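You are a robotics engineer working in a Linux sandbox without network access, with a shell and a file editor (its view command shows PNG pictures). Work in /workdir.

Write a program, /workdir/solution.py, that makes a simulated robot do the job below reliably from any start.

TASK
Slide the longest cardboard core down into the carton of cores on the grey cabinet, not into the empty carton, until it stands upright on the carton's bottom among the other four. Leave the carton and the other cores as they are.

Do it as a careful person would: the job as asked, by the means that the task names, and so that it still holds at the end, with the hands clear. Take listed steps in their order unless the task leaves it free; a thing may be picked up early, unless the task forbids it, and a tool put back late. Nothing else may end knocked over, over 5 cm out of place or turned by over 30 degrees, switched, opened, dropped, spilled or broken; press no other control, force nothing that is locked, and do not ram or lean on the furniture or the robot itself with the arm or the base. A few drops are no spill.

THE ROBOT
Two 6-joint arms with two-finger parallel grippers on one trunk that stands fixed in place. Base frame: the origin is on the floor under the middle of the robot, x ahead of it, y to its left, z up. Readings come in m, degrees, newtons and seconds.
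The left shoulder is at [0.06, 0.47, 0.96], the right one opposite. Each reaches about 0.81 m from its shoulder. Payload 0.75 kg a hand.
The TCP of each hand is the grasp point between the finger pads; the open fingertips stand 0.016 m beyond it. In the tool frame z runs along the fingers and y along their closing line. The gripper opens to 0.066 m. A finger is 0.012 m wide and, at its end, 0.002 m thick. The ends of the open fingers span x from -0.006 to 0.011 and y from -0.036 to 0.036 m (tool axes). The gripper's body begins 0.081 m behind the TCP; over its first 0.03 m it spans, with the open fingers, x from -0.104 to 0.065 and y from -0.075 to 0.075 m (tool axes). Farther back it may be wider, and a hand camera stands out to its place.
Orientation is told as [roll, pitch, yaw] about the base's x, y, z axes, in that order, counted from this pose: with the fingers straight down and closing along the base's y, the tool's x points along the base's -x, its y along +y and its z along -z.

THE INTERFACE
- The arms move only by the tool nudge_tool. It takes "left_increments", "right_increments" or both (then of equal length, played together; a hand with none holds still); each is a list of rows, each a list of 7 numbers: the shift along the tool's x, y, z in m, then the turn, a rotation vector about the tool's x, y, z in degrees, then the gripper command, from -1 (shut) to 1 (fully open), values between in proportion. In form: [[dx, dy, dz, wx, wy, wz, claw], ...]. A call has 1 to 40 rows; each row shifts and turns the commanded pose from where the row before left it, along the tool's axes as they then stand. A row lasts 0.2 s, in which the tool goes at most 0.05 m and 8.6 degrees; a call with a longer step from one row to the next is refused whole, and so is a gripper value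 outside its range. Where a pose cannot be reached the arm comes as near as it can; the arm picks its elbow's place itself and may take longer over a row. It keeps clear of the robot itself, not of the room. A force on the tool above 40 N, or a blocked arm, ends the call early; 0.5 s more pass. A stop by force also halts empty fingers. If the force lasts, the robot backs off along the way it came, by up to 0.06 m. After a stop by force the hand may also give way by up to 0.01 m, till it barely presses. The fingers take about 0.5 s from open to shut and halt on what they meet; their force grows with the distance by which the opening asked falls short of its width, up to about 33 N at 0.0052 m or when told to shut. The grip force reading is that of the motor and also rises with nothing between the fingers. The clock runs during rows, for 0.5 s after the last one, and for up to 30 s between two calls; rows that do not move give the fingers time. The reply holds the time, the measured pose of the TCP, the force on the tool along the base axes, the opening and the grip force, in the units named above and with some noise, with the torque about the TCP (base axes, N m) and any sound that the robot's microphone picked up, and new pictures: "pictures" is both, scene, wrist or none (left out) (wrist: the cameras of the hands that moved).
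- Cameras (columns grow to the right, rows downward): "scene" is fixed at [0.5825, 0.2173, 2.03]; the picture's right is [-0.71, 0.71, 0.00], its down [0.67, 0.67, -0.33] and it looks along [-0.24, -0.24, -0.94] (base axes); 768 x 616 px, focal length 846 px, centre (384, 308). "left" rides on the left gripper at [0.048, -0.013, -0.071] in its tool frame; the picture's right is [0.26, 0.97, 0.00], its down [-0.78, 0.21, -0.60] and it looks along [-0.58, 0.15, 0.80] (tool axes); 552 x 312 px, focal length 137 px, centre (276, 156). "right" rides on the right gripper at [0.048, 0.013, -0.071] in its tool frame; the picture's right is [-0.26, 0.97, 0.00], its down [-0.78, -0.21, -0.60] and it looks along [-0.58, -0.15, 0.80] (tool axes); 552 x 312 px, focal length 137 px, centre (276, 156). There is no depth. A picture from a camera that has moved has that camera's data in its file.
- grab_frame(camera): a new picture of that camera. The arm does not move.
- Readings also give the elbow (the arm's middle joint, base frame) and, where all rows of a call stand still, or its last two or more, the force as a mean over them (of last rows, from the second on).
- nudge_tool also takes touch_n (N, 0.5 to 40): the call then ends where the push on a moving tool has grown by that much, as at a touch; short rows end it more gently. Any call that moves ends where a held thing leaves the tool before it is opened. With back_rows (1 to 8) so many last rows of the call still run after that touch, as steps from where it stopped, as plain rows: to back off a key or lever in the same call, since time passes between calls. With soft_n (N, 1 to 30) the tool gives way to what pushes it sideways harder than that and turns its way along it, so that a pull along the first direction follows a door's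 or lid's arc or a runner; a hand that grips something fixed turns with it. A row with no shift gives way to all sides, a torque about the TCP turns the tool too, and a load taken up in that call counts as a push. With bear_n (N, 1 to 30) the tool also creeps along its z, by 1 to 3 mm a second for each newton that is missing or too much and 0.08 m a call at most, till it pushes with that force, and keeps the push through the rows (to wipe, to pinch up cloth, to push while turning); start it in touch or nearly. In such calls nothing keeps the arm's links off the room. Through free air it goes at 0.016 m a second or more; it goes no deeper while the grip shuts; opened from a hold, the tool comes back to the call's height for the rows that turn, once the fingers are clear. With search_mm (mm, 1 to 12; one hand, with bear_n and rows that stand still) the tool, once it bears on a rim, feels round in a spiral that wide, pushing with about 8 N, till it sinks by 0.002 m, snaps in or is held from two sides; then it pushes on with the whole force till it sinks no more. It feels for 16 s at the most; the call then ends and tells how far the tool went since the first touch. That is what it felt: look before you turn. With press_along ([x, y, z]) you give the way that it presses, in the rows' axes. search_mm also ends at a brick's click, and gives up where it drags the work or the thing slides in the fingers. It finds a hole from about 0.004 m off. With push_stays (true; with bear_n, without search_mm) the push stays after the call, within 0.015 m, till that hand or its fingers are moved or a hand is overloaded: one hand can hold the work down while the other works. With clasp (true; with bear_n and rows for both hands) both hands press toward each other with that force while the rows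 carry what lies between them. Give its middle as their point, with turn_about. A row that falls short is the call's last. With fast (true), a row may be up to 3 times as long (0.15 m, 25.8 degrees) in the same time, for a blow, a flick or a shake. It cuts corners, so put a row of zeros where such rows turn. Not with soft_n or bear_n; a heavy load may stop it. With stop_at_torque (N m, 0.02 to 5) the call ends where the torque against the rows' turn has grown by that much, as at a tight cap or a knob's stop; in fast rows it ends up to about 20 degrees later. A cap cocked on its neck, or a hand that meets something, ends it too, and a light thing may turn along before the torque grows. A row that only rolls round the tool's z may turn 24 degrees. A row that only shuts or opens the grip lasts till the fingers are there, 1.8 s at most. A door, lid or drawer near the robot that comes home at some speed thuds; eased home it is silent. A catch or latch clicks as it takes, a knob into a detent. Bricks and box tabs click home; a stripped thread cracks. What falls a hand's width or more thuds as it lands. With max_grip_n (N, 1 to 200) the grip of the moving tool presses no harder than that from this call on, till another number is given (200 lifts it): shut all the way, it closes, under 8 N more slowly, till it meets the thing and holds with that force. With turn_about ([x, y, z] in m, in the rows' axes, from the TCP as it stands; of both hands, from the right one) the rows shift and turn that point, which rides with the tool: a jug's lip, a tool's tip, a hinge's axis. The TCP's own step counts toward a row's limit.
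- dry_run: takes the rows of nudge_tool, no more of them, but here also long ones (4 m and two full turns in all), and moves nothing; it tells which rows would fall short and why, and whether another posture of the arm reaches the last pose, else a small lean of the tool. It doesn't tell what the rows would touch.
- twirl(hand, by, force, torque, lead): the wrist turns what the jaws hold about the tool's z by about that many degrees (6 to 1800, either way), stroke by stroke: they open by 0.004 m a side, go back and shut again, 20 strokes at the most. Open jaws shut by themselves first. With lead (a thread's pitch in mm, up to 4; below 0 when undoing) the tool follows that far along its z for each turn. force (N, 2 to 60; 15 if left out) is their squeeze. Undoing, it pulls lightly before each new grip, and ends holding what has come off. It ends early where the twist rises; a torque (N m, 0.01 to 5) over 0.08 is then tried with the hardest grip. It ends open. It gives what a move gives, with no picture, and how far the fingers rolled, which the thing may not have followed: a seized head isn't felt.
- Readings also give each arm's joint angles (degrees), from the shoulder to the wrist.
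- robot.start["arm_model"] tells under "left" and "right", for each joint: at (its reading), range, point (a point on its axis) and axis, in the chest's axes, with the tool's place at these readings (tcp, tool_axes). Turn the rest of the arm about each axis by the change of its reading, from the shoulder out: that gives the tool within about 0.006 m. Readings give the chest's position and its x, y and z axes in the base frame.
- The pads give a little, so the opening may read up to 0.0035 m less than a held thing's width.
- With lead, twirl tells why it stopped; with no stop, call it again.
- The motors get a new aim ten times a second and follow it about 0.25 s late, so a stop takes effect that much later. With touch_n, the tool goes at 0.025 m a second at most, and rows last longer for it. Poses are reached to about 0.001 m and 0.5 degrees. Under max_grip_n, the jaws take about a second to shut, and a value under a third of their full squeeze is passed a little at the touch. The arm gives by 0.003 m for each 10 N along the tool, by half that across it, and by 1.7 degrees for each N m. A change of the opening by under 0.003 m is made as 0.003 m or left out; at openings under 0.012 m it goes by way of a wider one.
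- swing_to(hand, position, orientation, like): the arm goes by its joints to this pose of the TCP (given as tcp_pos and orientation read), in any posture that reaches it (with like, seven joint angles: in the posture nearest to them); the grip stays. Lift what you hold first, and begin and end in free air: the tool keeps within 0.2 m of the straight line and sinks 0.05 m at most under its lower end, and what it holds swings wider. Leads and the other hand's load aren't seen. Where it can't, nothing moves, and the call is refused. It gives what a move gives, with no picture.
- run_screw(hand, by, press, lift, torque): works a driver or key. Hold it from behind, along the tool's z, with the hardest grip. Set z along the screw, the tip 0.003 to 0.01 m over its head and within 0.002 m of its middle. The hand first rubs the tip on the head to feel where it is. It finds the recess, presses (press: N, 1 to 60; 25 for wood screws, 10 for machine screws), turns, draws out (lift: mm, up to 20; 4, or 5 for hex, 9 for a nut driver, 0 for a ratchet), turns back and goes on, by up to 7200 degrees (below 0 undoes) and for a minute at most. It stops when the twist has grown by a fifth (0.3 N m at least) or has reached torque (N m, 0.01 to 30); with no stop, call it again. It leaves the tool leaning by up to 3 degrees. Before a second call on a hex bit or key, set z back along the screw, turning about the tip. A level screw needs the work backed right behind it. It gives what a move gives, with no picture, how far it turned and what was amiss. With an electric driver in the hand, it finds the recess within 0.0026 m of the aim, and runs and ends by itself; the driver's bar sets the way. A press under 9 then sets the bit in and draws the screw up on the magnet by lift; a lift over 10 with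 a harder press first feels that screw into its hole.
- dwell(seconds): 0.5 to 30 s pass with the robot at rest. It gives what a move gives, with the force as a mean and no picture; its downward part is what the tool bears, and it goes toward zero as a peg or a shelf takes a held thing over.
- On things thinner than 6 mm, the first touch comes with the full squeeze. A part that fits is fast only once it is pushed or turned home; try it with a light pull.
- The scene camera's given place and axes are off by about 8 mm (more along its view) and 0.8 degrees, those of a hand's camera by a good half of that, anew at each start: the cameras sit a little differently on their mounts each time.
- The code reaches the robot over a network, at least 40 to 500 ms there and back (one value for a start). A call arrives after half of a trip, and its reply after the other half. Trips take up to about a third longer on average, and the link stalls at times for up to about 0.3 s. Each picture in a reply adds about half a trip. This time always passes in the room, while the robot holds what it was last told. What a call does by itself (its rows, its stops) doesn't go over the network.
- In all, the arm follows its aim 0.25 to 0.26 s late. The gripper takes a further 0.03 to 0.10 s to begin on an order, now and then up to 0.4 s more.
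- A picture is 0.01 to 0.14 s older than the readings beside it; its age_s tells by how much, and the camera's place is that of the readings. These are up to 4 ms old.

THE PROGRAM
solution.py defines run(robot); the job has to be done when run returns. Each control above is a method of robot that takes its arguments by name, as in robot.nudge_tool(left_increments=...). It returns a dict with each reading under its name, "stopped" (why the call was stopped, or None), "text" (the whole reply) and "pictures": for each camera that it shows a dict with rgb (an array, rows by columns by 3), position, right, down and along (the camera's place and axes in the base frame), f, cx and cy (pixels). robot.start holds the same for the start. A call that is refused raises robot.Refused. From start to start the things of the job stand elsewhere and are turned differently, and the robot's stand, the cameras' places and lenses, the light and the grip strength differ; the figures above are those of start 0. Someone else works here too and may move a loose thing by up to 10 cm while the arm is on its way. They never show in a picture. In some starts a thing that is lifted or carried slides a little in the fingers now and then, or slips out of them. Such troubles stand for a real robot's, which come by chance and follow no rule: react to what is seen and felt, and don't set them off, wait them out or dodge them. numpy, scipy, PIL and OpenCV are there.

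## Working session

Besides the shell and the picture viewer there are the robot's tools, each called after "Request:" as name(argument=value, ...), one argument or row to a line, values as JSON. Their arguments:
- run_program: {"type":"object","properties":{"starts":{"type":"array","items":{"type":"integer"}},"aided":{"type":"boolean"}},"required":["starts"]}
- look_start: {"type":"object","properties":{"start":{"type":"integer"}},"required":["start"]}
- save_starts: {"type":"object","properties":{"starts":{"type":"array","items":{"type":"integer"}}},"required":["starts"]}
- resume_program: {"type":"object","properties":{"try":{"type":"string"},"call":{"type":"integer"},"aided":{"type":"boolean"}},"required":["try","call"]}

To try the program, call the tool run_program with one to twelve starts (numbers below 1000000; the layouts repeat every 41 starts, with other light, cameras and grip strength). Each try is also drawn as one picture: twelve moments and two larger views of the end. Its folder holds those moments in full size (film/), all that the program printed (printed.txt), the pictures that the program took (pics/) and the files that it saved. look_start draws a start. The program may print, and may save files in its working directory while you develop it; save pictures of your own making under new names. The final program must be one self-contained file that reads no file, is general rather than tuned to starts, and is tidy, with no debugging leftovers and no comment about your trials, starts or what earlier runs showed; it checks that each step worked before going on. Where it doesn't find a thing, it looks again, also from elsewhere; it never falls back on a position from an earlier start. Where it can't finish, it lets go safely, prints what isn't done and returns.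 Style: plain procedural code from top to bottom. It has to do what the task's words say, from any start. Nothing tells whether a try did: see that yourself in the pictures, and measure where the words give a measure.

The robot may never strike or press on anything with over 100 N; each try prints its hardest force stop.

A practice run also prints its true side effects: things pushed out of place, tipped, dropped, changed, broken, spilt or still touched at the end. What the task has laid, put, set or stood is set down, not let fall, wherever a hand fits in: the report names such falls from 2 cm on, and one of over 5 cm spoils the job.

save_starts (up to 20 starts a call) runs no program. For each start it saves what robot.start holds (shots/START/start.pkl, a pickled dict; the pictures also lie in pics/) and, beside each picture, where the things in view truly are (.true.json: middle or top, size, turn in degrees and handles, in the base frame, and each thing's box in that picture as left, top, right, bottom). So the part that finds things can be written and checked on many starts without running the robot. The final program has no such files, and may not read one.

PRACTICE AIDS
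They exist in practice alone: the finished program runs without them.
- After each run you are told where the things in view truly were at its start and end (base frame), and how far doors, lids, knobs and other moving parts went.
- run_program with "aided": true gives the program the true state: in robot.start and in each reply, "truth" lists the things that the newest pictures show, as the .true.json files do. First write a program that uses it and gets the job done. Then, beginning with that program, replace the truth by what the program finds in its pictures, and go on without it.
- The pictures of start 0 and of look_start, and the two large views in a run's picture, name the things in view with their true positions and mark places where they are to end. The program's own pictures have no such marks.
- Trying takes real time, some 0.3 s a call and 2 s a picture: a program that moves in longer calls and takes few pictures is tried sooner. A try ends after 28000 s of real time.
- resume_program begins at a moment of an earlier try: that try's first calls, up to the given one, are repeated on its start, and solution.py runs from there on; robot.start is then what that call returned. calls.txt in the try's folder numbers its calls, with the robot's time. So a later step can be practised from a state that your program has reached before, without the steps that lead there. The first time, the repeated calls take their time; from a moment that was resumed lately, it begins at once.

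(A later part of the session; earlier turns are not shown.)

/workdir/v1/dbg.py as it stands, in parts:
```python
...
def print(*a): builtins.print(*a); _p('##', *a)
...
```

Request:
run_program(
  starts=[28,29,30,31,32,33,34,35,36,37,38,39],
)

```text
start 28: the program ran to its end; ended at 158 s after 63 calls; force stops 0; side effects: none; picture: runs/017_start28/film.png
truly, at the start (base frame, m): cardboard core middle [0.578, 0.125, 1.095], turned -76.0 degrees; scrap carton top [0.51, -0.092, 0.954], turned 90.0 degrees; cardboard core middle [0.51, -0.192, 1.086], turned 90.0 degrees; cardboard core middle [0.59, -0.142, 1.074], turned 90.0 degrees
truly, at the end (base frame, m): cardboard core middle [0.492, -0.1, 1.099], turned -95.0 degrees; cardboard core middle [0.51, -0.192, 1.086], turned 90.0 degrees; cardboard core middle [0.59, -0.142, 1.074], turned 90.0 degrees
Done: the longest core stands upright in the carton with the other four.

start 29: the program ran to its end; ended at 145 s after 61 calls; force stops 0; side effects: none; picture: runs/017_start29/film.png
truly, at the start (base frame, m): cardboard core middle [0.582, 0.244, 1.095], turned 163.0 degrees; scrap carton top [0.51, -0.008, 0.954], turned 90.0 degrees; cardboard core middle [0.51, -0.108, 1.086], turned 90.0 degrees
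truly, at the end (base frame, m): cardboard core middle [0.505, -0.021, 1.099], turned 140.0 degrees; scrap carton top [0.51, -0.008, 0.954], turned 90.0 degrees; cardboard core middle [0.51, -0.108, 1.086], turned 90.0 degrees; cardboard core middle [0.59, 0.082, 1.074], turned 90.0 degrees
Done: the longest core stands upright in the carton with the other four.

start 30: the program ran to its end; ended at 153 s after 63 calls; force stops 0; side effects: none; picture: runs/017_start30/film.png
truly, at the start (base frame, m): cardboard core middle [0.632, 0.145, 1.095], turned 67.0 degrees; scrap carton top [0.51, -0.116, 0.954], turned 90.0 degrees; cardboard core middle [0.51, -0.216, 1.086], turned 90.0 degrees; cardboard core middle [0.59, -0.166, 1.074], turned 90.0 degrees; tube carton middle [0.51, -0.116, 1.035], turned 90.0 degrees
truly, at the end (base frame, m): cardboard core middle [0.492, -0.105, 1.099], turned 43.0 degrees; scrap carton top [0.51, -0.116, 0.954], turned 90.0 degrees; cardboard core middle [0.51, -0.216, 1.086], turned 90.0 degrees; cardboard core middle [0.59, -0.166, 1.074], turned 90.0 degrees
Done: the longest core stands upright in the carton with the other four.

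start 31: the program ran to its end; ended at 160 s after 64 calls; force stops 0; side effects: none; picture: runs/017_start31/film.png
truly, at the start (base frame, m): cardboard core middle [0.489, 0.067, 1.095], turned 145.0 degrees; scrap carton top [0.51, -0.141, 0.954], turned 90.0 degrees; cardboard core middle [0.51, -0.241, 1.086], turned 90.0 degrees; cardboard core middle [0.59, -0.191, 1.074], turned 90.0 degrees; tube carton middle [0.51, -0.141, 1.035], turned 90.0 degrees
truly, at the end (base frame, m): cardboard core middle [0.47, -0.103, 1.099], turned 134.0 degrees; scrap carton top [0.51, -0.141, 0.954], turned 90.0 degrees; cardboard core middle [0.51, -0.241, 1.086], turned 90.0 degrees; cardboard core middle [0.59, -0.191, 1.074], turned 90.0 degrees
Done: the longest core stands upright in the carton with the other four.

start 32: the program ran to its end; ended at 161 s after 64 calls; force stops 0; side effects: none; picture: runs/017_start32/film.png
truly, at the start (base frame, m): cardboard core middle [0.525, 0.265, 1.095], turned 40.0 degrees; scrap carton top [0.491, -0.13, 0.954], turned 90.0 degrees; cardboard core middle [0.491, -0.23, 1.086], turned 90.0 degrees; cardboard core middle [0.571, -0.18, 1.074], turned 90.0 degrees; tube carton middle [0.491, -0.13, 1.035], turned 90.0 degrees
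truly, at the end (base frame, m): cardboard core middle [0.472, -0.119, 1.099], turned 7.0 degrees; cardboard core middle [0.491, -0.23, 1.086], turned 90.0 degrees; cardboard core middle [0.571, -0.18, 1.074], turned 90.0 degrees; cardboard core middle [0.571, -0.11, 1.086], turned 90.0 degrees
Done: the longest core stands upright in the carton with the other four.

start 33: the program ran to its end; ended at 145 s after 62 calls; force stops 0; side effects: none; picture: runs/017_start33/film.png
truly, at the start (base frame, m): cardboard core middle [0.487, 0.115, 1.095], turned 110.0 degrees; scrap carton top [0.51, -0.212, 0.954], turned 90.0 degrees; cardboard core middle [0.51, -0.312, 1.086], turned 90.0 degrees; tube carton middle [0.51, -0.212, 1.035], turned 90.0 degrees; cardboard core middle [0.59, -0.262, 1.074], turned 90.0 degrees; cardboard core middle [0.59, -0.192, 1.086], turned 90.0 degrees
truly, at the end (base frame, m): cardboard core middle [0.483, -0.195, 1.099], turned 93.0 degrees; scrap carton top [0.51, -0.212, 0.954], turned 90.0 degrees; cardboard core middle [0.51, -0.312, 1.086], turned 90.0 degrees; cardboard core middle [0.59, -0.262, 1.074], turned 90.0 degrees; cardboard core middle [0.59, -0.192, 1.086], turned 90.0 degrees; tube carton middle [0.51, -0.212, 1.035], turned 90.0 degrees
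Done: the longest core stands upright in the carton with the other four.

start 34: the program ran to its end; ended at 157 s after 66 calls; force stops 0; side effects: none; picture: runs/017_start34/film.png
truly, at the start (base frame, m): cardboard core middle [0.572, 0.252, 1.095], turned 20.0 degrees; scrap carton top [0.51, -0.046, 0.954], turned 90.0 degrees; cardboard core middle [0.51, -0.146, 1.086], turned 90.0 degrees
truly, at the end (base frame, m): cardboard core middle [0.499, -0.055, 1.099], turned -8.0 degrees; scrap carton top [0.51, -0.046, 0.954], turned 90.0 degrees; cardboard core middle [0.51, -0.146, 1.086], turned 90.0 degrees
Done: the longest core stands upright in the carton with the other four.

start 35: the program ran to its end; ended at 320 s after 128 calls; force stops 0; side effects: none; picture: runs/017_start35/film.png
truly, at the start (base frame, m): cardboard core middle [0.391, 0.179, 1.095], turned -174.0 degrees; scrap carton top [0.51, -0.048, 0.954], turned 90.0 degrees; cardboard core middle [0.59, 0.042, 1.074], turned 90.0 degrees; tube carton middle [0.51, -0.048, 1.035], turned 90.0 degrees; cardboard core middle [0.51, -0.148, 1.086], turned 90.0 degrees; cardboard core middle [0.59, -0.028, 1.086], turned 90.0 degrees; cardboard core middle [0.59, -0.098, 1.074], turned 90.0 degrees
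truly, at the end (base frame, m): cardboard core middle [0.507, -0.055, 1.099], turned 176.0 degrees; scrap carton top [0.51, -0.048, 0.954], turned 90.0 degrees; cardboard core middle [0.51, -0.148, 1.086], turned 90.0 degrees
Looking again: the core slid in the fingers
Looking again: the core slid in the fingers
Done: the longest core stands upright in the carton with the other four.

start 36: the program ran to its end; ended at 146 s after 65 calls; force stops 0; side effects: none; picture: runs/017_start36/film.png
truly, at the start (base frame, m): cardboard core middle [0.417, 0.137, 1.095], turned 3.0 degrees; cardboard core middle [0.46, -0.21, 1.086], turned 90.0 degrees; cardboard core middle [0.54, -0.16, 1.074], turned 90.0 degrees; tube carton middle [0.46, -0.11, 1.035], turned 90.0 degrees
truly, at the end (base frame, m): cardboard core middle [0.453, -0.111, 1.099], turned -10.0 degrees; cardboard core middle [0.46, -0.21, 1.086], turned 90.0 degrees; cardboard core middle [0.54, -0.16, 1.074], turned 90.0 degrees
Done: the longest core stands upright in the carton with the other four.

start 37: the program ran to its end; ended at 136 s after 60 calls; force stops 0; side effects: none; picture: runs/017_start37/film.png
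truly, at the start (base frame, m): cardboard core middle [0.528, 0.168, 1.095], turned -80.0 degrees; scrap carton top [0.51, -0.025, 0.954], turned 90.0 degrees; cardboard core middle [0.59, 0.065, 1.074], turned 90.0 degrees; tube carton middle [0.51, -0.025, 1.035], turned 90.0 degrees; cardboard core middle [0.59, -0.005, 1.086], turned 90.0 degrees; cardboard core middle [0.51, -0.125, 1.086], turned 90.0 degrees; cardboard core middle [0.59, -0.075, 1.074], turned 90.0 degrees
truly, at the end (base frame, m): cardboard core middle [0.508, -0.037, 1.099], turned -95.0 degrees; scrap carton top [0.51, -0.025, 0.954], turned 90.0 degrees; cardboard core middle [0.51, -0.125, 1.086], turned 90.0 degrees; cardboard core middle [0.59, 0.065, 1.074], turned 90.0 degrees
Done: the longest core stands upright in the carton with the other four.

start 38: the program ran to its end; ended at 140 s after 62 calls; force stops 0; side effects: none; picture: runs/017_start38/film.png
truly, at the start (base frame, m): cardboard core middle [0.356, 0.173, 1.095], turned -8.0 degrees; scrap carton top [0.46, -0.174, 0.954], turned 90.0 degrees; cardboard core middle [0.46, -0.274, 1.086], turned 90.0 degrees; cardboard core middle [0.54, -0.224, 1.074], turned 90.0 degrees; tube carton middle [0.46, -0.174, 1.035], turned 90.0 degrees; cardboard core middle [0.54, -0.154, 1.086], turned 90.0 degrees
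truly, at the end (base frame, m): cardboard core middle [0.423, -0.164, 1.099], turned -32.0 degrees; scrap carton top [0.46, -0.174, 0.954], turned 90.0 degrees; cardboard core middle [0.46, -0.274, 1.086], turned 90.0 degrees; cardboard core middle [0.54, -0.224, 1.074], turned 90.0 degrees; cardboard core middle [0.54, -0.154, 1.086], turned 90.0 degrees; tube carton middle [0.46, -0.174, 1.035], turned 90.0 degrees
Done: the longest core stands upright in the carton with the other four.

start 39: the program ran to its end; ended at 212 s after 96 calls; force stops 0; side effects: none; picture: runs/017_start39/film.png
truly, at the start (base frame, m): cardboard core middle [0.436, 0.036, 1.095], turned 4.0 degrees; scrap carton top [0.51, -0.271, 0.954], turned 90.0 degrees; cardboard core middle [0.51, -0.371, 1.086], turned 90.0 degrees; tube carton middle [0.51, -0.271, 1.035], turned 90.0 degrees; cardboard core middle [0.59, -0.251, 1.086], turned 90.0 degrees; cardboard core middle [0.59, -0.181, 1.074], turned 90.0 degrees; cardboard core middle [0.59, -0.321, 1.074], turned 90.0 degrees
truly, at the end (base frame, m): cardboard core middle [0.492, -0.256, 1.099], turned -21.0 degrees; scrap carton top [0.51, -0.271, 0.954], turned 90.0 degrees; cardboard core middle [0.51, -0.371, 1.086], turned 90.0 degrees; cardboard core middle [0.59, -0.321, 1.074], turned 90.0 degrees; cardboard core middle [0.59, -0.251, 1.086], turned 90.0 degrees; tube carton middle [0.51, -0.271, 1.035], turned 90.0 degrees; cardboard core middle [0.59, -0.181, 1.074], turned 90.0 degrees
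Looking again: the core slipped out of the fingers
Done: the longest core stands upright in the carton with the other four.
```

```bash
cd /workdir; cat runs/017_start39/calls.txt | sed -n '28,42p' | cut -c1-200; echo; cat runs/017_start35/calls.txt | sed -n '28,42p;62,80p' | cut -c1-160; ls runs/017_start39 runs/017_start39/pics | head -60
```

```text
28 74.7 s nudge_tool
29 75.4 s nudge_tool
30 77.8 s nudge_tool
31 79.2 s nudge_tool
32 80.0 s nudge_tool
33 82.7 s nudge_tool
34 83.5 s nudge_tool
35 84.4 s nudge_tool
36 84.7 s grab_frame
37 87.8 s nudge_tool
38 89.4 s nudge_tool
39 94.2 s nudge_tool
40 96.5 s nudge_tool
41 98.9 s nudge_tool
42 99.7 s nudge_tool

28 84.5 s nudge_tool
29 86.7 s nudge_tool
30 87.8 s nudge_tool
31 91.3 s nudge_tool
32 92.4 s nudge_tool
33 93.8 s nudge_tool
34 94.4 s grab_frame
35 96.2 s nudge_tool
36 97.2 s nudge_tool
37 99.0 s nudge_tool
38 100.6 s nudge_tool
39 105.3 s nudge_tool
40 108.2 s nudge_tool
41 115.2 s nudge_tool
42 116.3 s nudge_tool
62 166.7 s nudge_tool
63 170.3 s nudge_tool
64 171.4 s nudge_tool
65 172.7 s nudge_tool
66 173.3 s grab_frame
67 175.3 s nudge_tool
68 176.3 s nudge_tool
69 178.2 s nudge_tool
70 182.8 s nudge_tool
71 185.7 s nudge_tool
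72 192.8 s nudge_tool
73 193.8 s nudge_tool
74 196.0 s nudge_tool
75 197.0 s nudge_tool
76 199.2 s nudge_tool
77 200.2 s nudge_tool
78 203.4 s nudge_tool
79 204.4 s nudge_tool
80 206.8 s nudge_tool
runs/017_start39:
calls.txt
film
film.png
pics
printed.txt
solution.py

runs/017_start39/pics:
000_left.json
000_left.png
000_right.json
000_right.png
000_scene.json
000_scene.png
003_left.json
003_left.png
005_left.json
005_left.png
009_right.json
009_right.png
011_right.json
011_right.png
015_left.json
015_left.png
017_left.json
017_left.png
020_left.json
020_left.png
023_right.json
023_right.png
025_right.json
025_right.png
028_right.json
028_right.png
029_scene.json
029_scene.png
034_right.json
034_right.png
037_right.json
037_right.png
039_right.json
039_right.png
043_right.json
043_right.png
046_right.json
046_right.png
047_left.json
047_left.png
048_scene.json
048_scene.png
055_left.json
055_left.png
058_left.json
058_left.png
060_left.json
060_left.png
063_right.json
063_right.png
065_right.json
```

View /workdir/runs/017_start39/film.png

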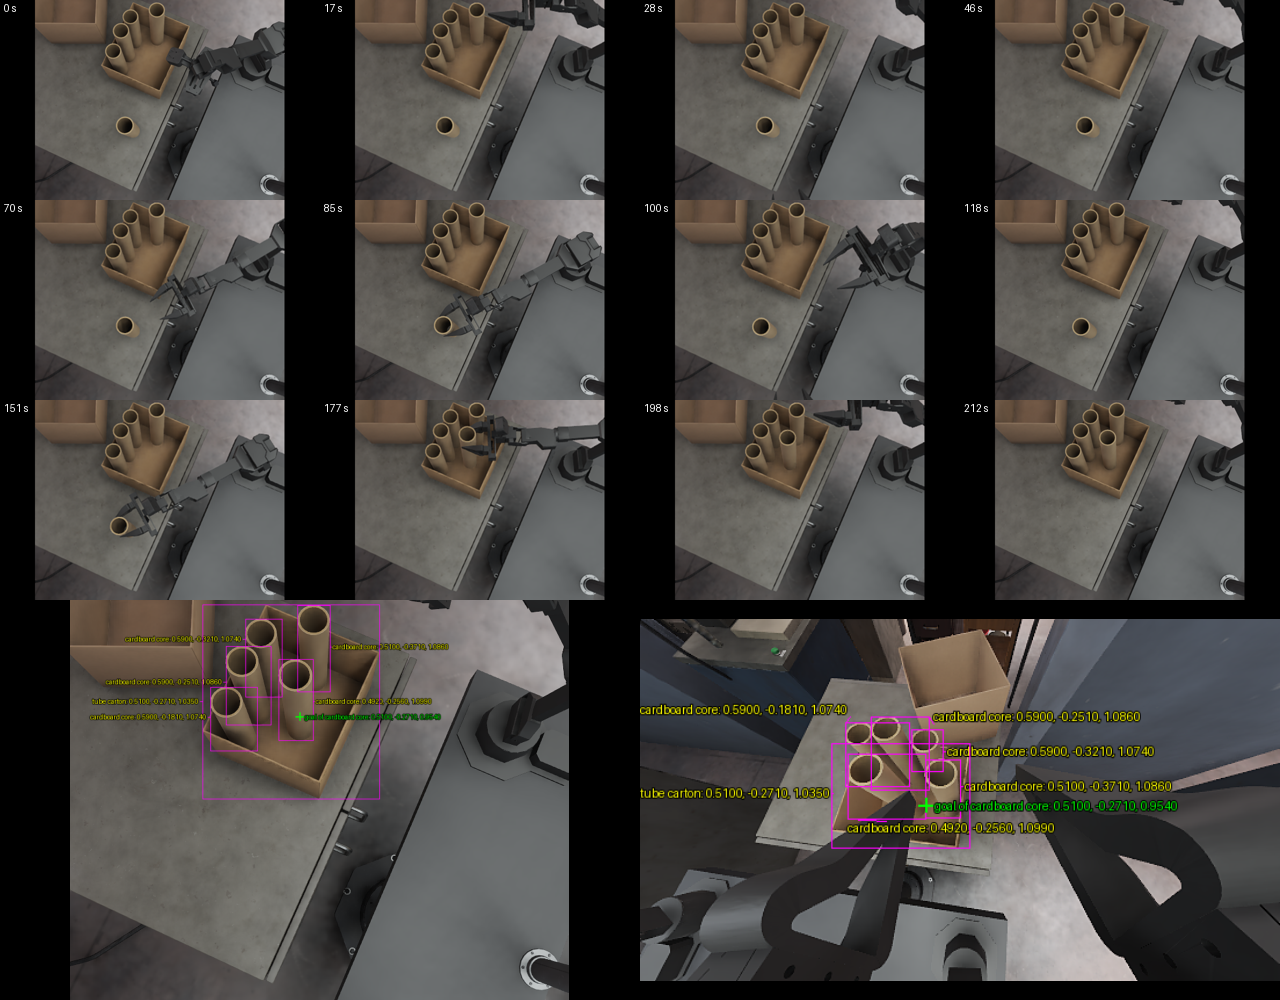

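Request:
run_program(
  starts=[40,41005,41016,41024,41014,41000,41021,41017,41009,41029,41037,41031],
)

```text
start 40: the program ran to its end; ended at 171 s after 65 calls; force stops 0; side effects: none; picture: runs/018_start40/film.png
truly, at the start (base frame, m): cardboard core middle [0.457, 0.133, 1.095], turned -32.0 degrees; scrap carton top [0.51, -0.223, 0.954], turned 90.0 degrees; tube carton middle [0.51, -0.223, 1.035], turned 90.0 degrees; cardboard core middle [0.51, -0.323, 1.086], turned 90.0 degrees; cardboard core middle [0.59, -0.133, 1.074], turned 90.0 degrees; cardboard core middle [0.59, -0.203, 1.086], turned 90.0 degrees; cardboard core middle [0.59, -0.273, 1.074], turned 90.0 degrees
truly, at the end (base frame, m): cardboard core middle [0.484, -0.198, 1.099], turned -56.0 degrees; scrap carton top [0.51, -0.223, 0.954], turned 90.0 degrees; cardboard core middle [0.51, -0.323, 1.086], turned 90.0 degrees; cardboard core middle [0.59, -0.273, 1.074], turned 90.0 degrees; cardboard core middle [0.59, -0.203, 1.086], turned 90.0 degrees; tube carton middle [0.51, -0.223, 1.035], turned 90.0 degrees
Done: the longest core stands upright in the carton with the other four.

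start 41005: the program ran to its end; ended at 152 s after 63 calls; force stops 0; side effects: none; picture: runs/018_start41005/film.png
truly, at the start (base frame, m): cardboard core middle [0.634, 0.05, 1.095], turned -86.0 degrees; scrap carton top [0.56, -0.149, 0.954], turned 90.0 degrees; cardboard core middle [0.56, -0.249, 1.086], turned 90.0 degrees; tube carton middle [0.56, -0.149, 1.035], turned 90.0 degrees; cardboard core middle [0.64, -0.129, 1.086], turned 90.0 degrees; cardboard core middle [0.64, -0.199, 1.074], turned 90.0 degrees; cardboard core middle [0.64, -0.059, 1.074], turned 90.0 degrees
truly, at the end (base frame, m): cardboard core middle [0.511, -0.087, 1.099], turned -100.0 degrees; scrap carton top [0.56, -0.149, 0.954], turned 90.0 degrees; cardboard core middle [0.56, -0.249, 1.086], turned 90.0 degrees; cardboard core middle [0.64, -0.199, 1.074], turned 90.0 degrees
Done: the longest core stands upright in the carton with the other four.

start 41016: the program ran to its end; ended at 150 s after 63 calls; force stops 0; side effects: none; picture: runs/018_start41016/film.png
truly, at the start (base frame, m): cardboard core middle [0.606, 0.141, 1.095], turned -5.0 degrees; scrap carton top [0.56, -0.133, 0.954], turned 90.0 degrees; cardboard core middle [0.56, -0.233, 1.086], turned 90.0 degrees
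truly, at the end (base frame, m): cardboard core middle [0.531, -0.091, 1.099], turned -24.0 degrees; scrap carton top [0.56, -0.133, 0.954], turned 90.0 degrees; cardboard core middle [0.56, -0.233, 1.086], turned 90.0 degrees; cardboard core middle [0.64, -0.183, 1.074], turned 90.0 degrees
Done: the longest core stands upright in the carton with the other four.

start 41024: the program ran to its end; ended at 213 s after 96 calls; force stops 0; side effects: none; picture: runs/018_start41024/film.png
truly, at the start (base frame, m): cardboard core middle [0.494, 0.145, 1.095], turned -34.0 degrees; scrap carton top [0.51, -0.199, 0.954], turned 90.0 degrees; cardboard core middle [0.51, -0.299, 1.086], turned 90.0 degrees; tube carton middle [0.51, -0.199, 1.035], turned 90.0 degrees; cardboard core middle [0.59, -0.249, 1.074], turned 90.0 degrees; cardboard core middle [0.59, -0.179, 1.086], turned 90.0 degrees
truly, at the end (base frame, m): cardboard core middle [0.478, -0.197, 1.099], turned -63.0 degrees; scrap carton top [0.51, -0.199, 0.954], turned 90.0 degrees; cardboard core middle [0.51, -0.299, 1.086], turned 90.0 degrees; cardboard core middle [0.59, -0.249, 1.074], turned 90.0 degrees; cardboard core middle [0.59, -0.179, 1.086], turned 90.0 degrees; tube carton middle [0.51, -0.199, 1.035], turned 90.0 degrees
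Done: the longest core stands upright in the carton with the other four.

start 41014: the program ran to its end; ended at 150 s after 64 calls; force stops 0; side effects: none; picture: runs/018_start41014/film.png
truly, at the start (base frame, m): cardboard core middle [0.458, 0.128, 1.095], turned -166.0 degrees; scrap carton top [0.56, -0.196, 0.954], turned 90.0 degrees; cardboard core middle [0.56, -0.296, 1.086], turned 90.0 degrees; tube carton middle [0.56, -0.196, 1.035], turned 90.0 degrees; cardboard core middle [0.64, -0.246, 1.074], turned 90.0 degrees
truly, at the end (base frame, m): cardboard core middle [0.531, -0.189, 1.099], turned 167.0 degrees; scrap carton top [0.56, -0.196, 0.954], turned 90.0 degrees; cardboard core middle [0.56, -0.296, 1.086], turned 90.0 degrees; cardboard core middle [0.64, -0.246, 1.074], turned 90.0 degrees; cardboard core middle [0.64, -0.176, 1.086], turned 90.0 degrees
Done: the longest core stands upright in the carton with the other four.

start 41000: the program ran to its end; ended at 148 s after 64 calls; force stops 0; side effects: none; picture: runs/018_start41000/film.png
truly, at the start (base frame, m): cardboard core middle [0.5, 0.115, 1.095], turned 157.0 degrees; scrap carton top [0.442, -0.18, 0.954], turned 90.0 degrees; cardboard core middle [0.442, -0.28, 1.086], turned 90.0 degrees; cardboard core middle [0.522, -0.23, 1.074], turned 90.0 degrees; tube carton middle [0.442, -0.18, 1.035], turned 90.0 degrees; cardboard core middle [0.522, -0.16, 1.086], turned 90.0 degrees; cardboard core middle [0.522, -0.09, 1.074], turned 90.0 degrees
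truly, at the end (base frame, m): cardboard core middle [0.406, -0.147, 1.099], turned 144.0 degrees; scrap carton top [0.442, -0.18, 0.954], turned 90.0 degrees; cardboard core middle [0.442, -0.28, 1.086], turned 90.0 degrees; cardboard core middle [0.522, -0.23, 1.074], turned 90.0 degrees; cardboard core middle [0.522, -0.16, 1.086], turned 90.0 degrees; tube carton middle [0.442, -0.18, 1.035], turned 90.0 degrees
Done: the longest core stands upright in the carton with the other four.

start 41021: the program ran to its end; ended at 139 s after 62 calls; force stops 0; side effects: none; picture: runs/018_start41021/film.png
truly, at the start (base frame, m): cardboard core middle [0.368, 0.189, 1.095], turned 52.0 degrees; scrap carton top [0.463, -0.18, 0.954], turned 90.0 degrees; cardboard core middle [0.463, -0.28, 1.086], turned 90.0 degrees; cardboard core middle [0.543, -0.23, 1.074], turned 90.0 degrees; tube carton middle [0.463, -0.18, 1.035], turned 90.0 degrees; cardboard core middle [0.543, -0.16, 1.086], turned 90.0 degrees
truly, at the end (base frame, m): cardboard core middle [0.425, -0.179, 1.099], turned 23.0 degrees; scrap carton top [0.463, -0.18, 0.954], turned 90.0 degrees; cardboard core middle [0.463, -0.28, 1.086], turned 90.0 degrees; cardboard core middle [0.543, -0.23, 1.074], turned 90.0 degrees; cardboard core middle [0.543, -0.16, 1.086], turned 90.0 degrees; tube carton middle [0.463, -0.18, 1.035], turned 90.0 degrees
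Done: the longest core stands upright in the carton with the other four.

start 41017: the program ran to its end; ended at 140 s after 64 calls; force stops 0; side effects: none; picture: runs/018_start41017/film.png
truly, at the start (base frame, m): cardboard core middle [0.477, 0.151, 1.095], turned -172.0 degrees; scrap carton top [0.46, -0.19, 0.954], turned 90.0 degrees; cardboard core middle [0.46, -0.29, 1.086], turned 90.0 degrees; tube carton middle [0.46, -0.19, 1.035], turned 90.0 degrees; cardboard core middle [0.54, -0.17, 1.086], turned 90.0 degrees; cardboard core middle [0.54, -0.1, 1.074], turned 90.0 degrees; cardboard core middle [0.54, -0.24, 1.074], turned 90.0 degrees
truly, at the end (base frame, m): cardboard core middle [0.436, -0.147, 1.099], turned 169.0 degrees; cardboard core middle [0.46, -0.29, 1.086], turned 90.0 degrees; cardboard core middle [0.54, -0.24, 1.074], turned 90.0 degrees; cardboard core middle [0.54, -0.17, 1.086], turned 90.0 degrees; tube carton middle [0.46, -0.19, 1.035], turned 90.0 degrees
Done: the longest core stands upright in the carton with the other four.

start 41009: the program ran to its end; ended at 142 s after 64 calls; force stops 0; side effects: none; picture: runs/018_start41009/film.png
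truly, at the start (base frame, m): cardboard core middle [0.438, 0.239, 1.095], turned -142.0 degrees; scrap carton top [0.493, -0.13, 0.954], turned 90.0 degrees; cardboard core middle [0.493, -0.23, 1.086], turned 90.0 degrees; cardboard core middle [0.573, -0.04, 1.074], turned 90.0 degrees; cardboard core middle [0.573, -0.18, 1.074], turned 90.0 degrees; tube carton middle [0.493, -0.13, 1.035], turned 90.0 degrees; cardboard core middle [0.573, -0.11, 1.086], turned 90.0 degrees
truly, at the end (base frame, m): cardboard core middle [0.474, -0.111, 1.099], turned -168.0 degrees; cardboard core middle [0.493, -0.23, 1.086], turned 90.0 degrees; cardboard core middle [0.573, -0.18, 1.074], turned 90.0 degrees
Done: the longest core stands upright in the carton with the other four.

start 41029: the program ran to its end; ended at 151 s after 61 calls; force stops 0; side effects: none; picture: runs/018_start41029/film.png
truly, at the start (base frame, m): cardboard core middle [0.582, 0.244, 1.095], turned 163.0 degrees; scrap carton top [0.51, -0.008, 0.954], turned 90.0 degrees; cardboard core middle [0.51, -0.108, 1.086], turned 90.0 degrees
truly, at the end (base frame, m): cardboard core middle [0.503, -0.014, 1.099], turned 147.0 degrees; scrap carton top [0.51, -0.008, 0.954], turned 90.0 degrees; cardboard core middle [0.51, -0.108, 1.086], turned 90.0 degrees; cardboard core middle [0.59, 0.082, 1.074], turned 90.0 degrees
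Done: the longest core stands upright in the carton with the other four.

start 41037: the program ran to its end; ended at 148 s after 61 calls; force stops 0; side effects: none; picture: runs/018_start41037/film.png
truly, at the start (base frame, m): cardboard core middle [0.528, 0.168, 1.095], turned -80.0 degrees; scrap carton top [0.51, -0.025, 0.954], turned 90.0 degrees; cardboard core middle [0.51, -0.125, 1.086], turned 90.0 degrees
truly, at the end (base frame, m): cardboard core middle [0.509, -0.032, 1.099], turned -90.0 degrees; scrap carton top [0.51, -0.025, 0.954], turned 90.0 degrees; cardboard core middle [0.51, -0.125, 1.086], turned 90.0 degrees; cardboard core middle [0.59, 0.065, 1.074], turned 90.0 degrees
Done: the longest core stands upright in the carton with the other four.

start 41031: the program ran to its end; ended at 148 s after 67 calls; force stops 0; side effects: none; picture: runs/018_start41031/film.png
truly, at the start (base frame, m): cardboard core middle [0.489, 0.067, 1.095], turned 145.0 degrees; scrap carton top [0.51, -0.141, 0.954], turned 90.0 degrees; cardboard core middle [0.51, -0.241, 1.086], turned 90.0 degrees; cardboard core middle [0.59, -0.191, 1.074], turned 90.0 degrees; tube carton middle [0.51, -0.141, 1.035], turned 90.0 degrees
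truly, at the end (base frame, m): cardboard core middle [0.481, -0.108, 1.099], turned 140.0 degrees; cardboard core middle [0.51, -0.241, 1.086], turned 90.0 degrees; cardboard core middle [0.59, -0.191, 1.074], turned 90.0 degrees
Done: the longest core stands upright in the carton with the other four.
```

```bash
cd /workdir; ls runs/018_start40/film | tr '\n' ' '; python3 - <<'E'
import glob,cv2,numpy as np
ims=[]
for d in sorted(glob.glob('runs/01[678]_*')):
    f=sorted(glob.glob(d+'/pics/*_scene.png'))[-1]; im=cv2.imread(f)[:480,60:660]; im=cv2.resize(im,(280,224),interpolation=cv2.INTER_AREA)
    cv2.putText(im,d.split('start')[1],(4,216),0,.6,(0,255,255),2); ims.append(im)
print(len(ims))
while len(ims)%7: ims.append(0*im)
cv2.imwrite('viz/ends.png',np.vstack([np.hstack(ims[i:i+7]) for i in range(0,len(ims),7)]))
E
cmp solution.py runs/018_start40/solution.py && cmp solution.py runs/016_start83/solution.py && echo same; grep -nE 'open\(|pickle|truth|imwrite|print\(|#' solution.py | cut -c1-170; cat runs/01[678]_*/printed.txt | sort | uniq -c
```

```text
00_0s.png 01_11s.png 02_25s.png 03_48s.png 04_58s.png 05_79s.png 06_90s.png 07_100s.png 08_114s.png 09_144s.png 10_162s.png 11_171s.png 27
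same
17:# The things of the job.
23:# The robot.
25:STRETCH = 0.58  # farthest useful distance from shoulder to wrist
31:# The core is taken from the side, this far below its top and this far behind the TCP.
35:LIFT = 0.035  # height of the first lift
36:CROSSING = RIM + 0.03  # height at which the core's foot passes over the carton's wall
37:MARGIN = 0.012  # least gap kept to the carton and the other cores
39:# Likely sizes of the errors of an arm (joint readings, then the shoulder's place) and of the cameras' poses.
44:# Edges of a finger in tool axes (mm, y counted from its pad).
56:# Points on the lower outline of the open hand, its camera and the wrist, in tool axes.
71:# ---------------------------------------------------------------- geometry
161:# ---------------------------------------------------------------- pictures
416:# ---------------------------------------------------------------- planning
568:# ---------------------------------------------------------------- moving
660:# ---------------------------------------------------------------- the job
761:    # Turn the arm's model so that the core, as seen from close by, stands where the survey has it.
853:                print('Looking again:', trouble)
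862:        print('Done: the longest core stands upright in the carton with the other four.')
864:        print('Not done: standing the longest core upright in the carton. Reason:', trouble)
     27 Done: the longest core stands upright in the carton with the other four.
      2 Looking again: the core slid in the fingers
      1 Looking again: the core slipped out of the fingers
```

View /workdir/viz/ends.png

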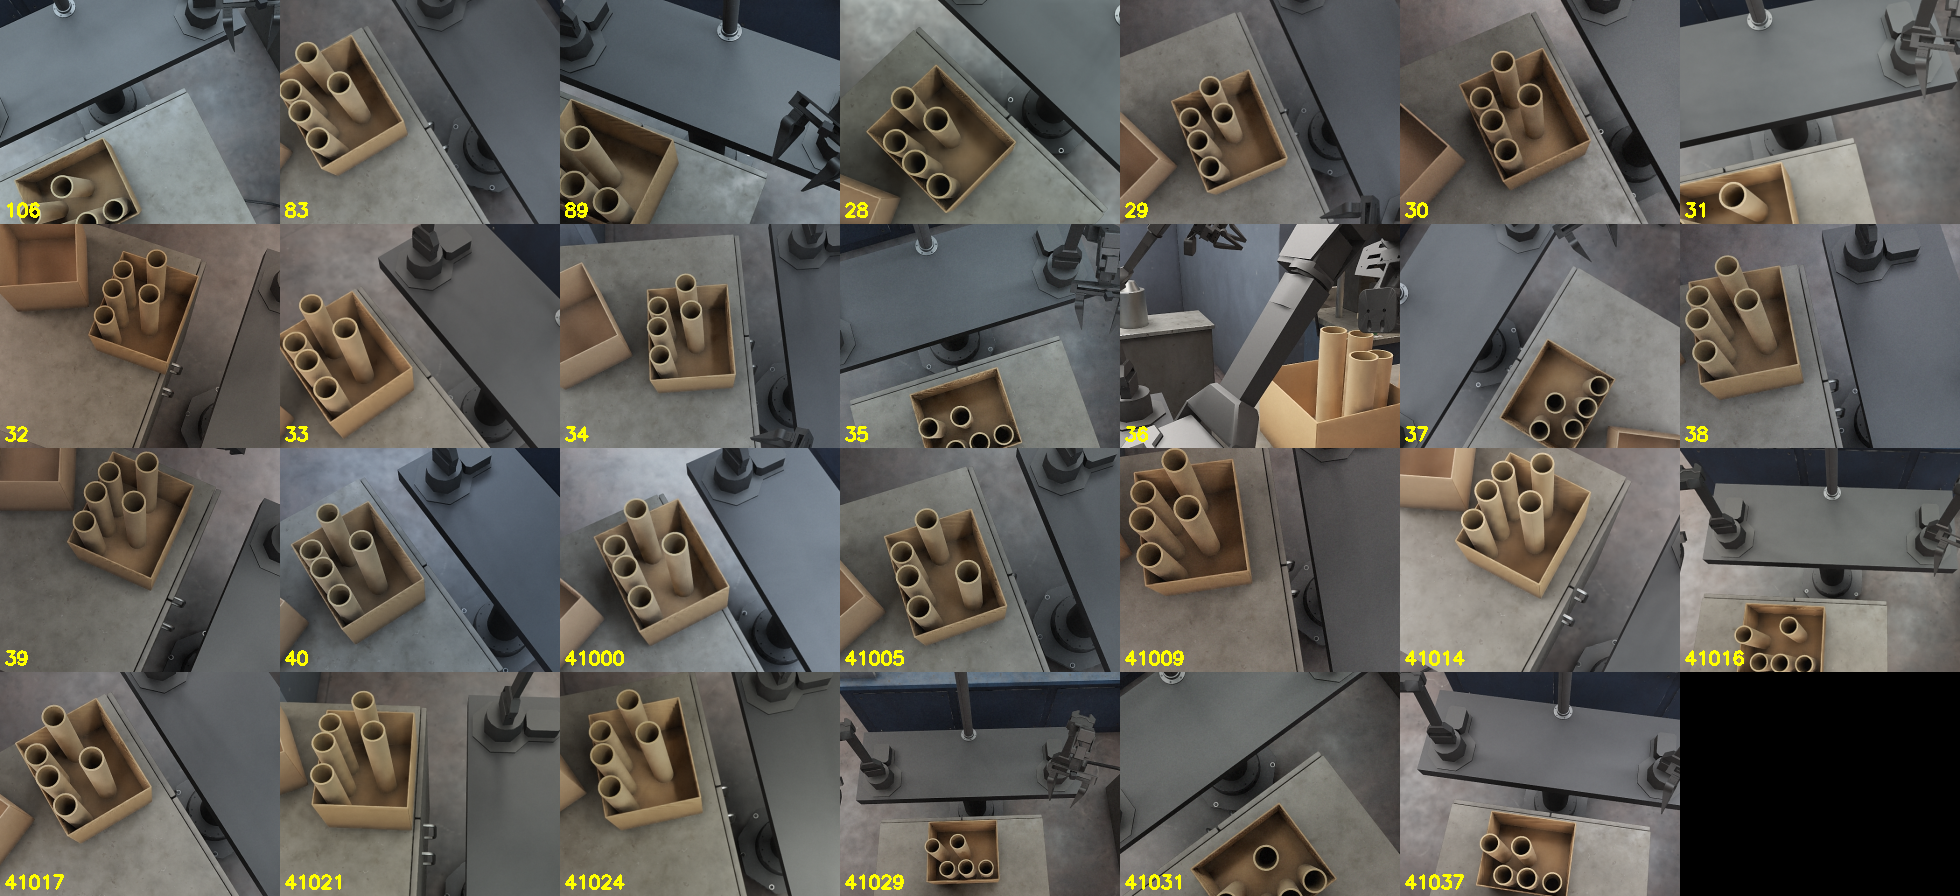

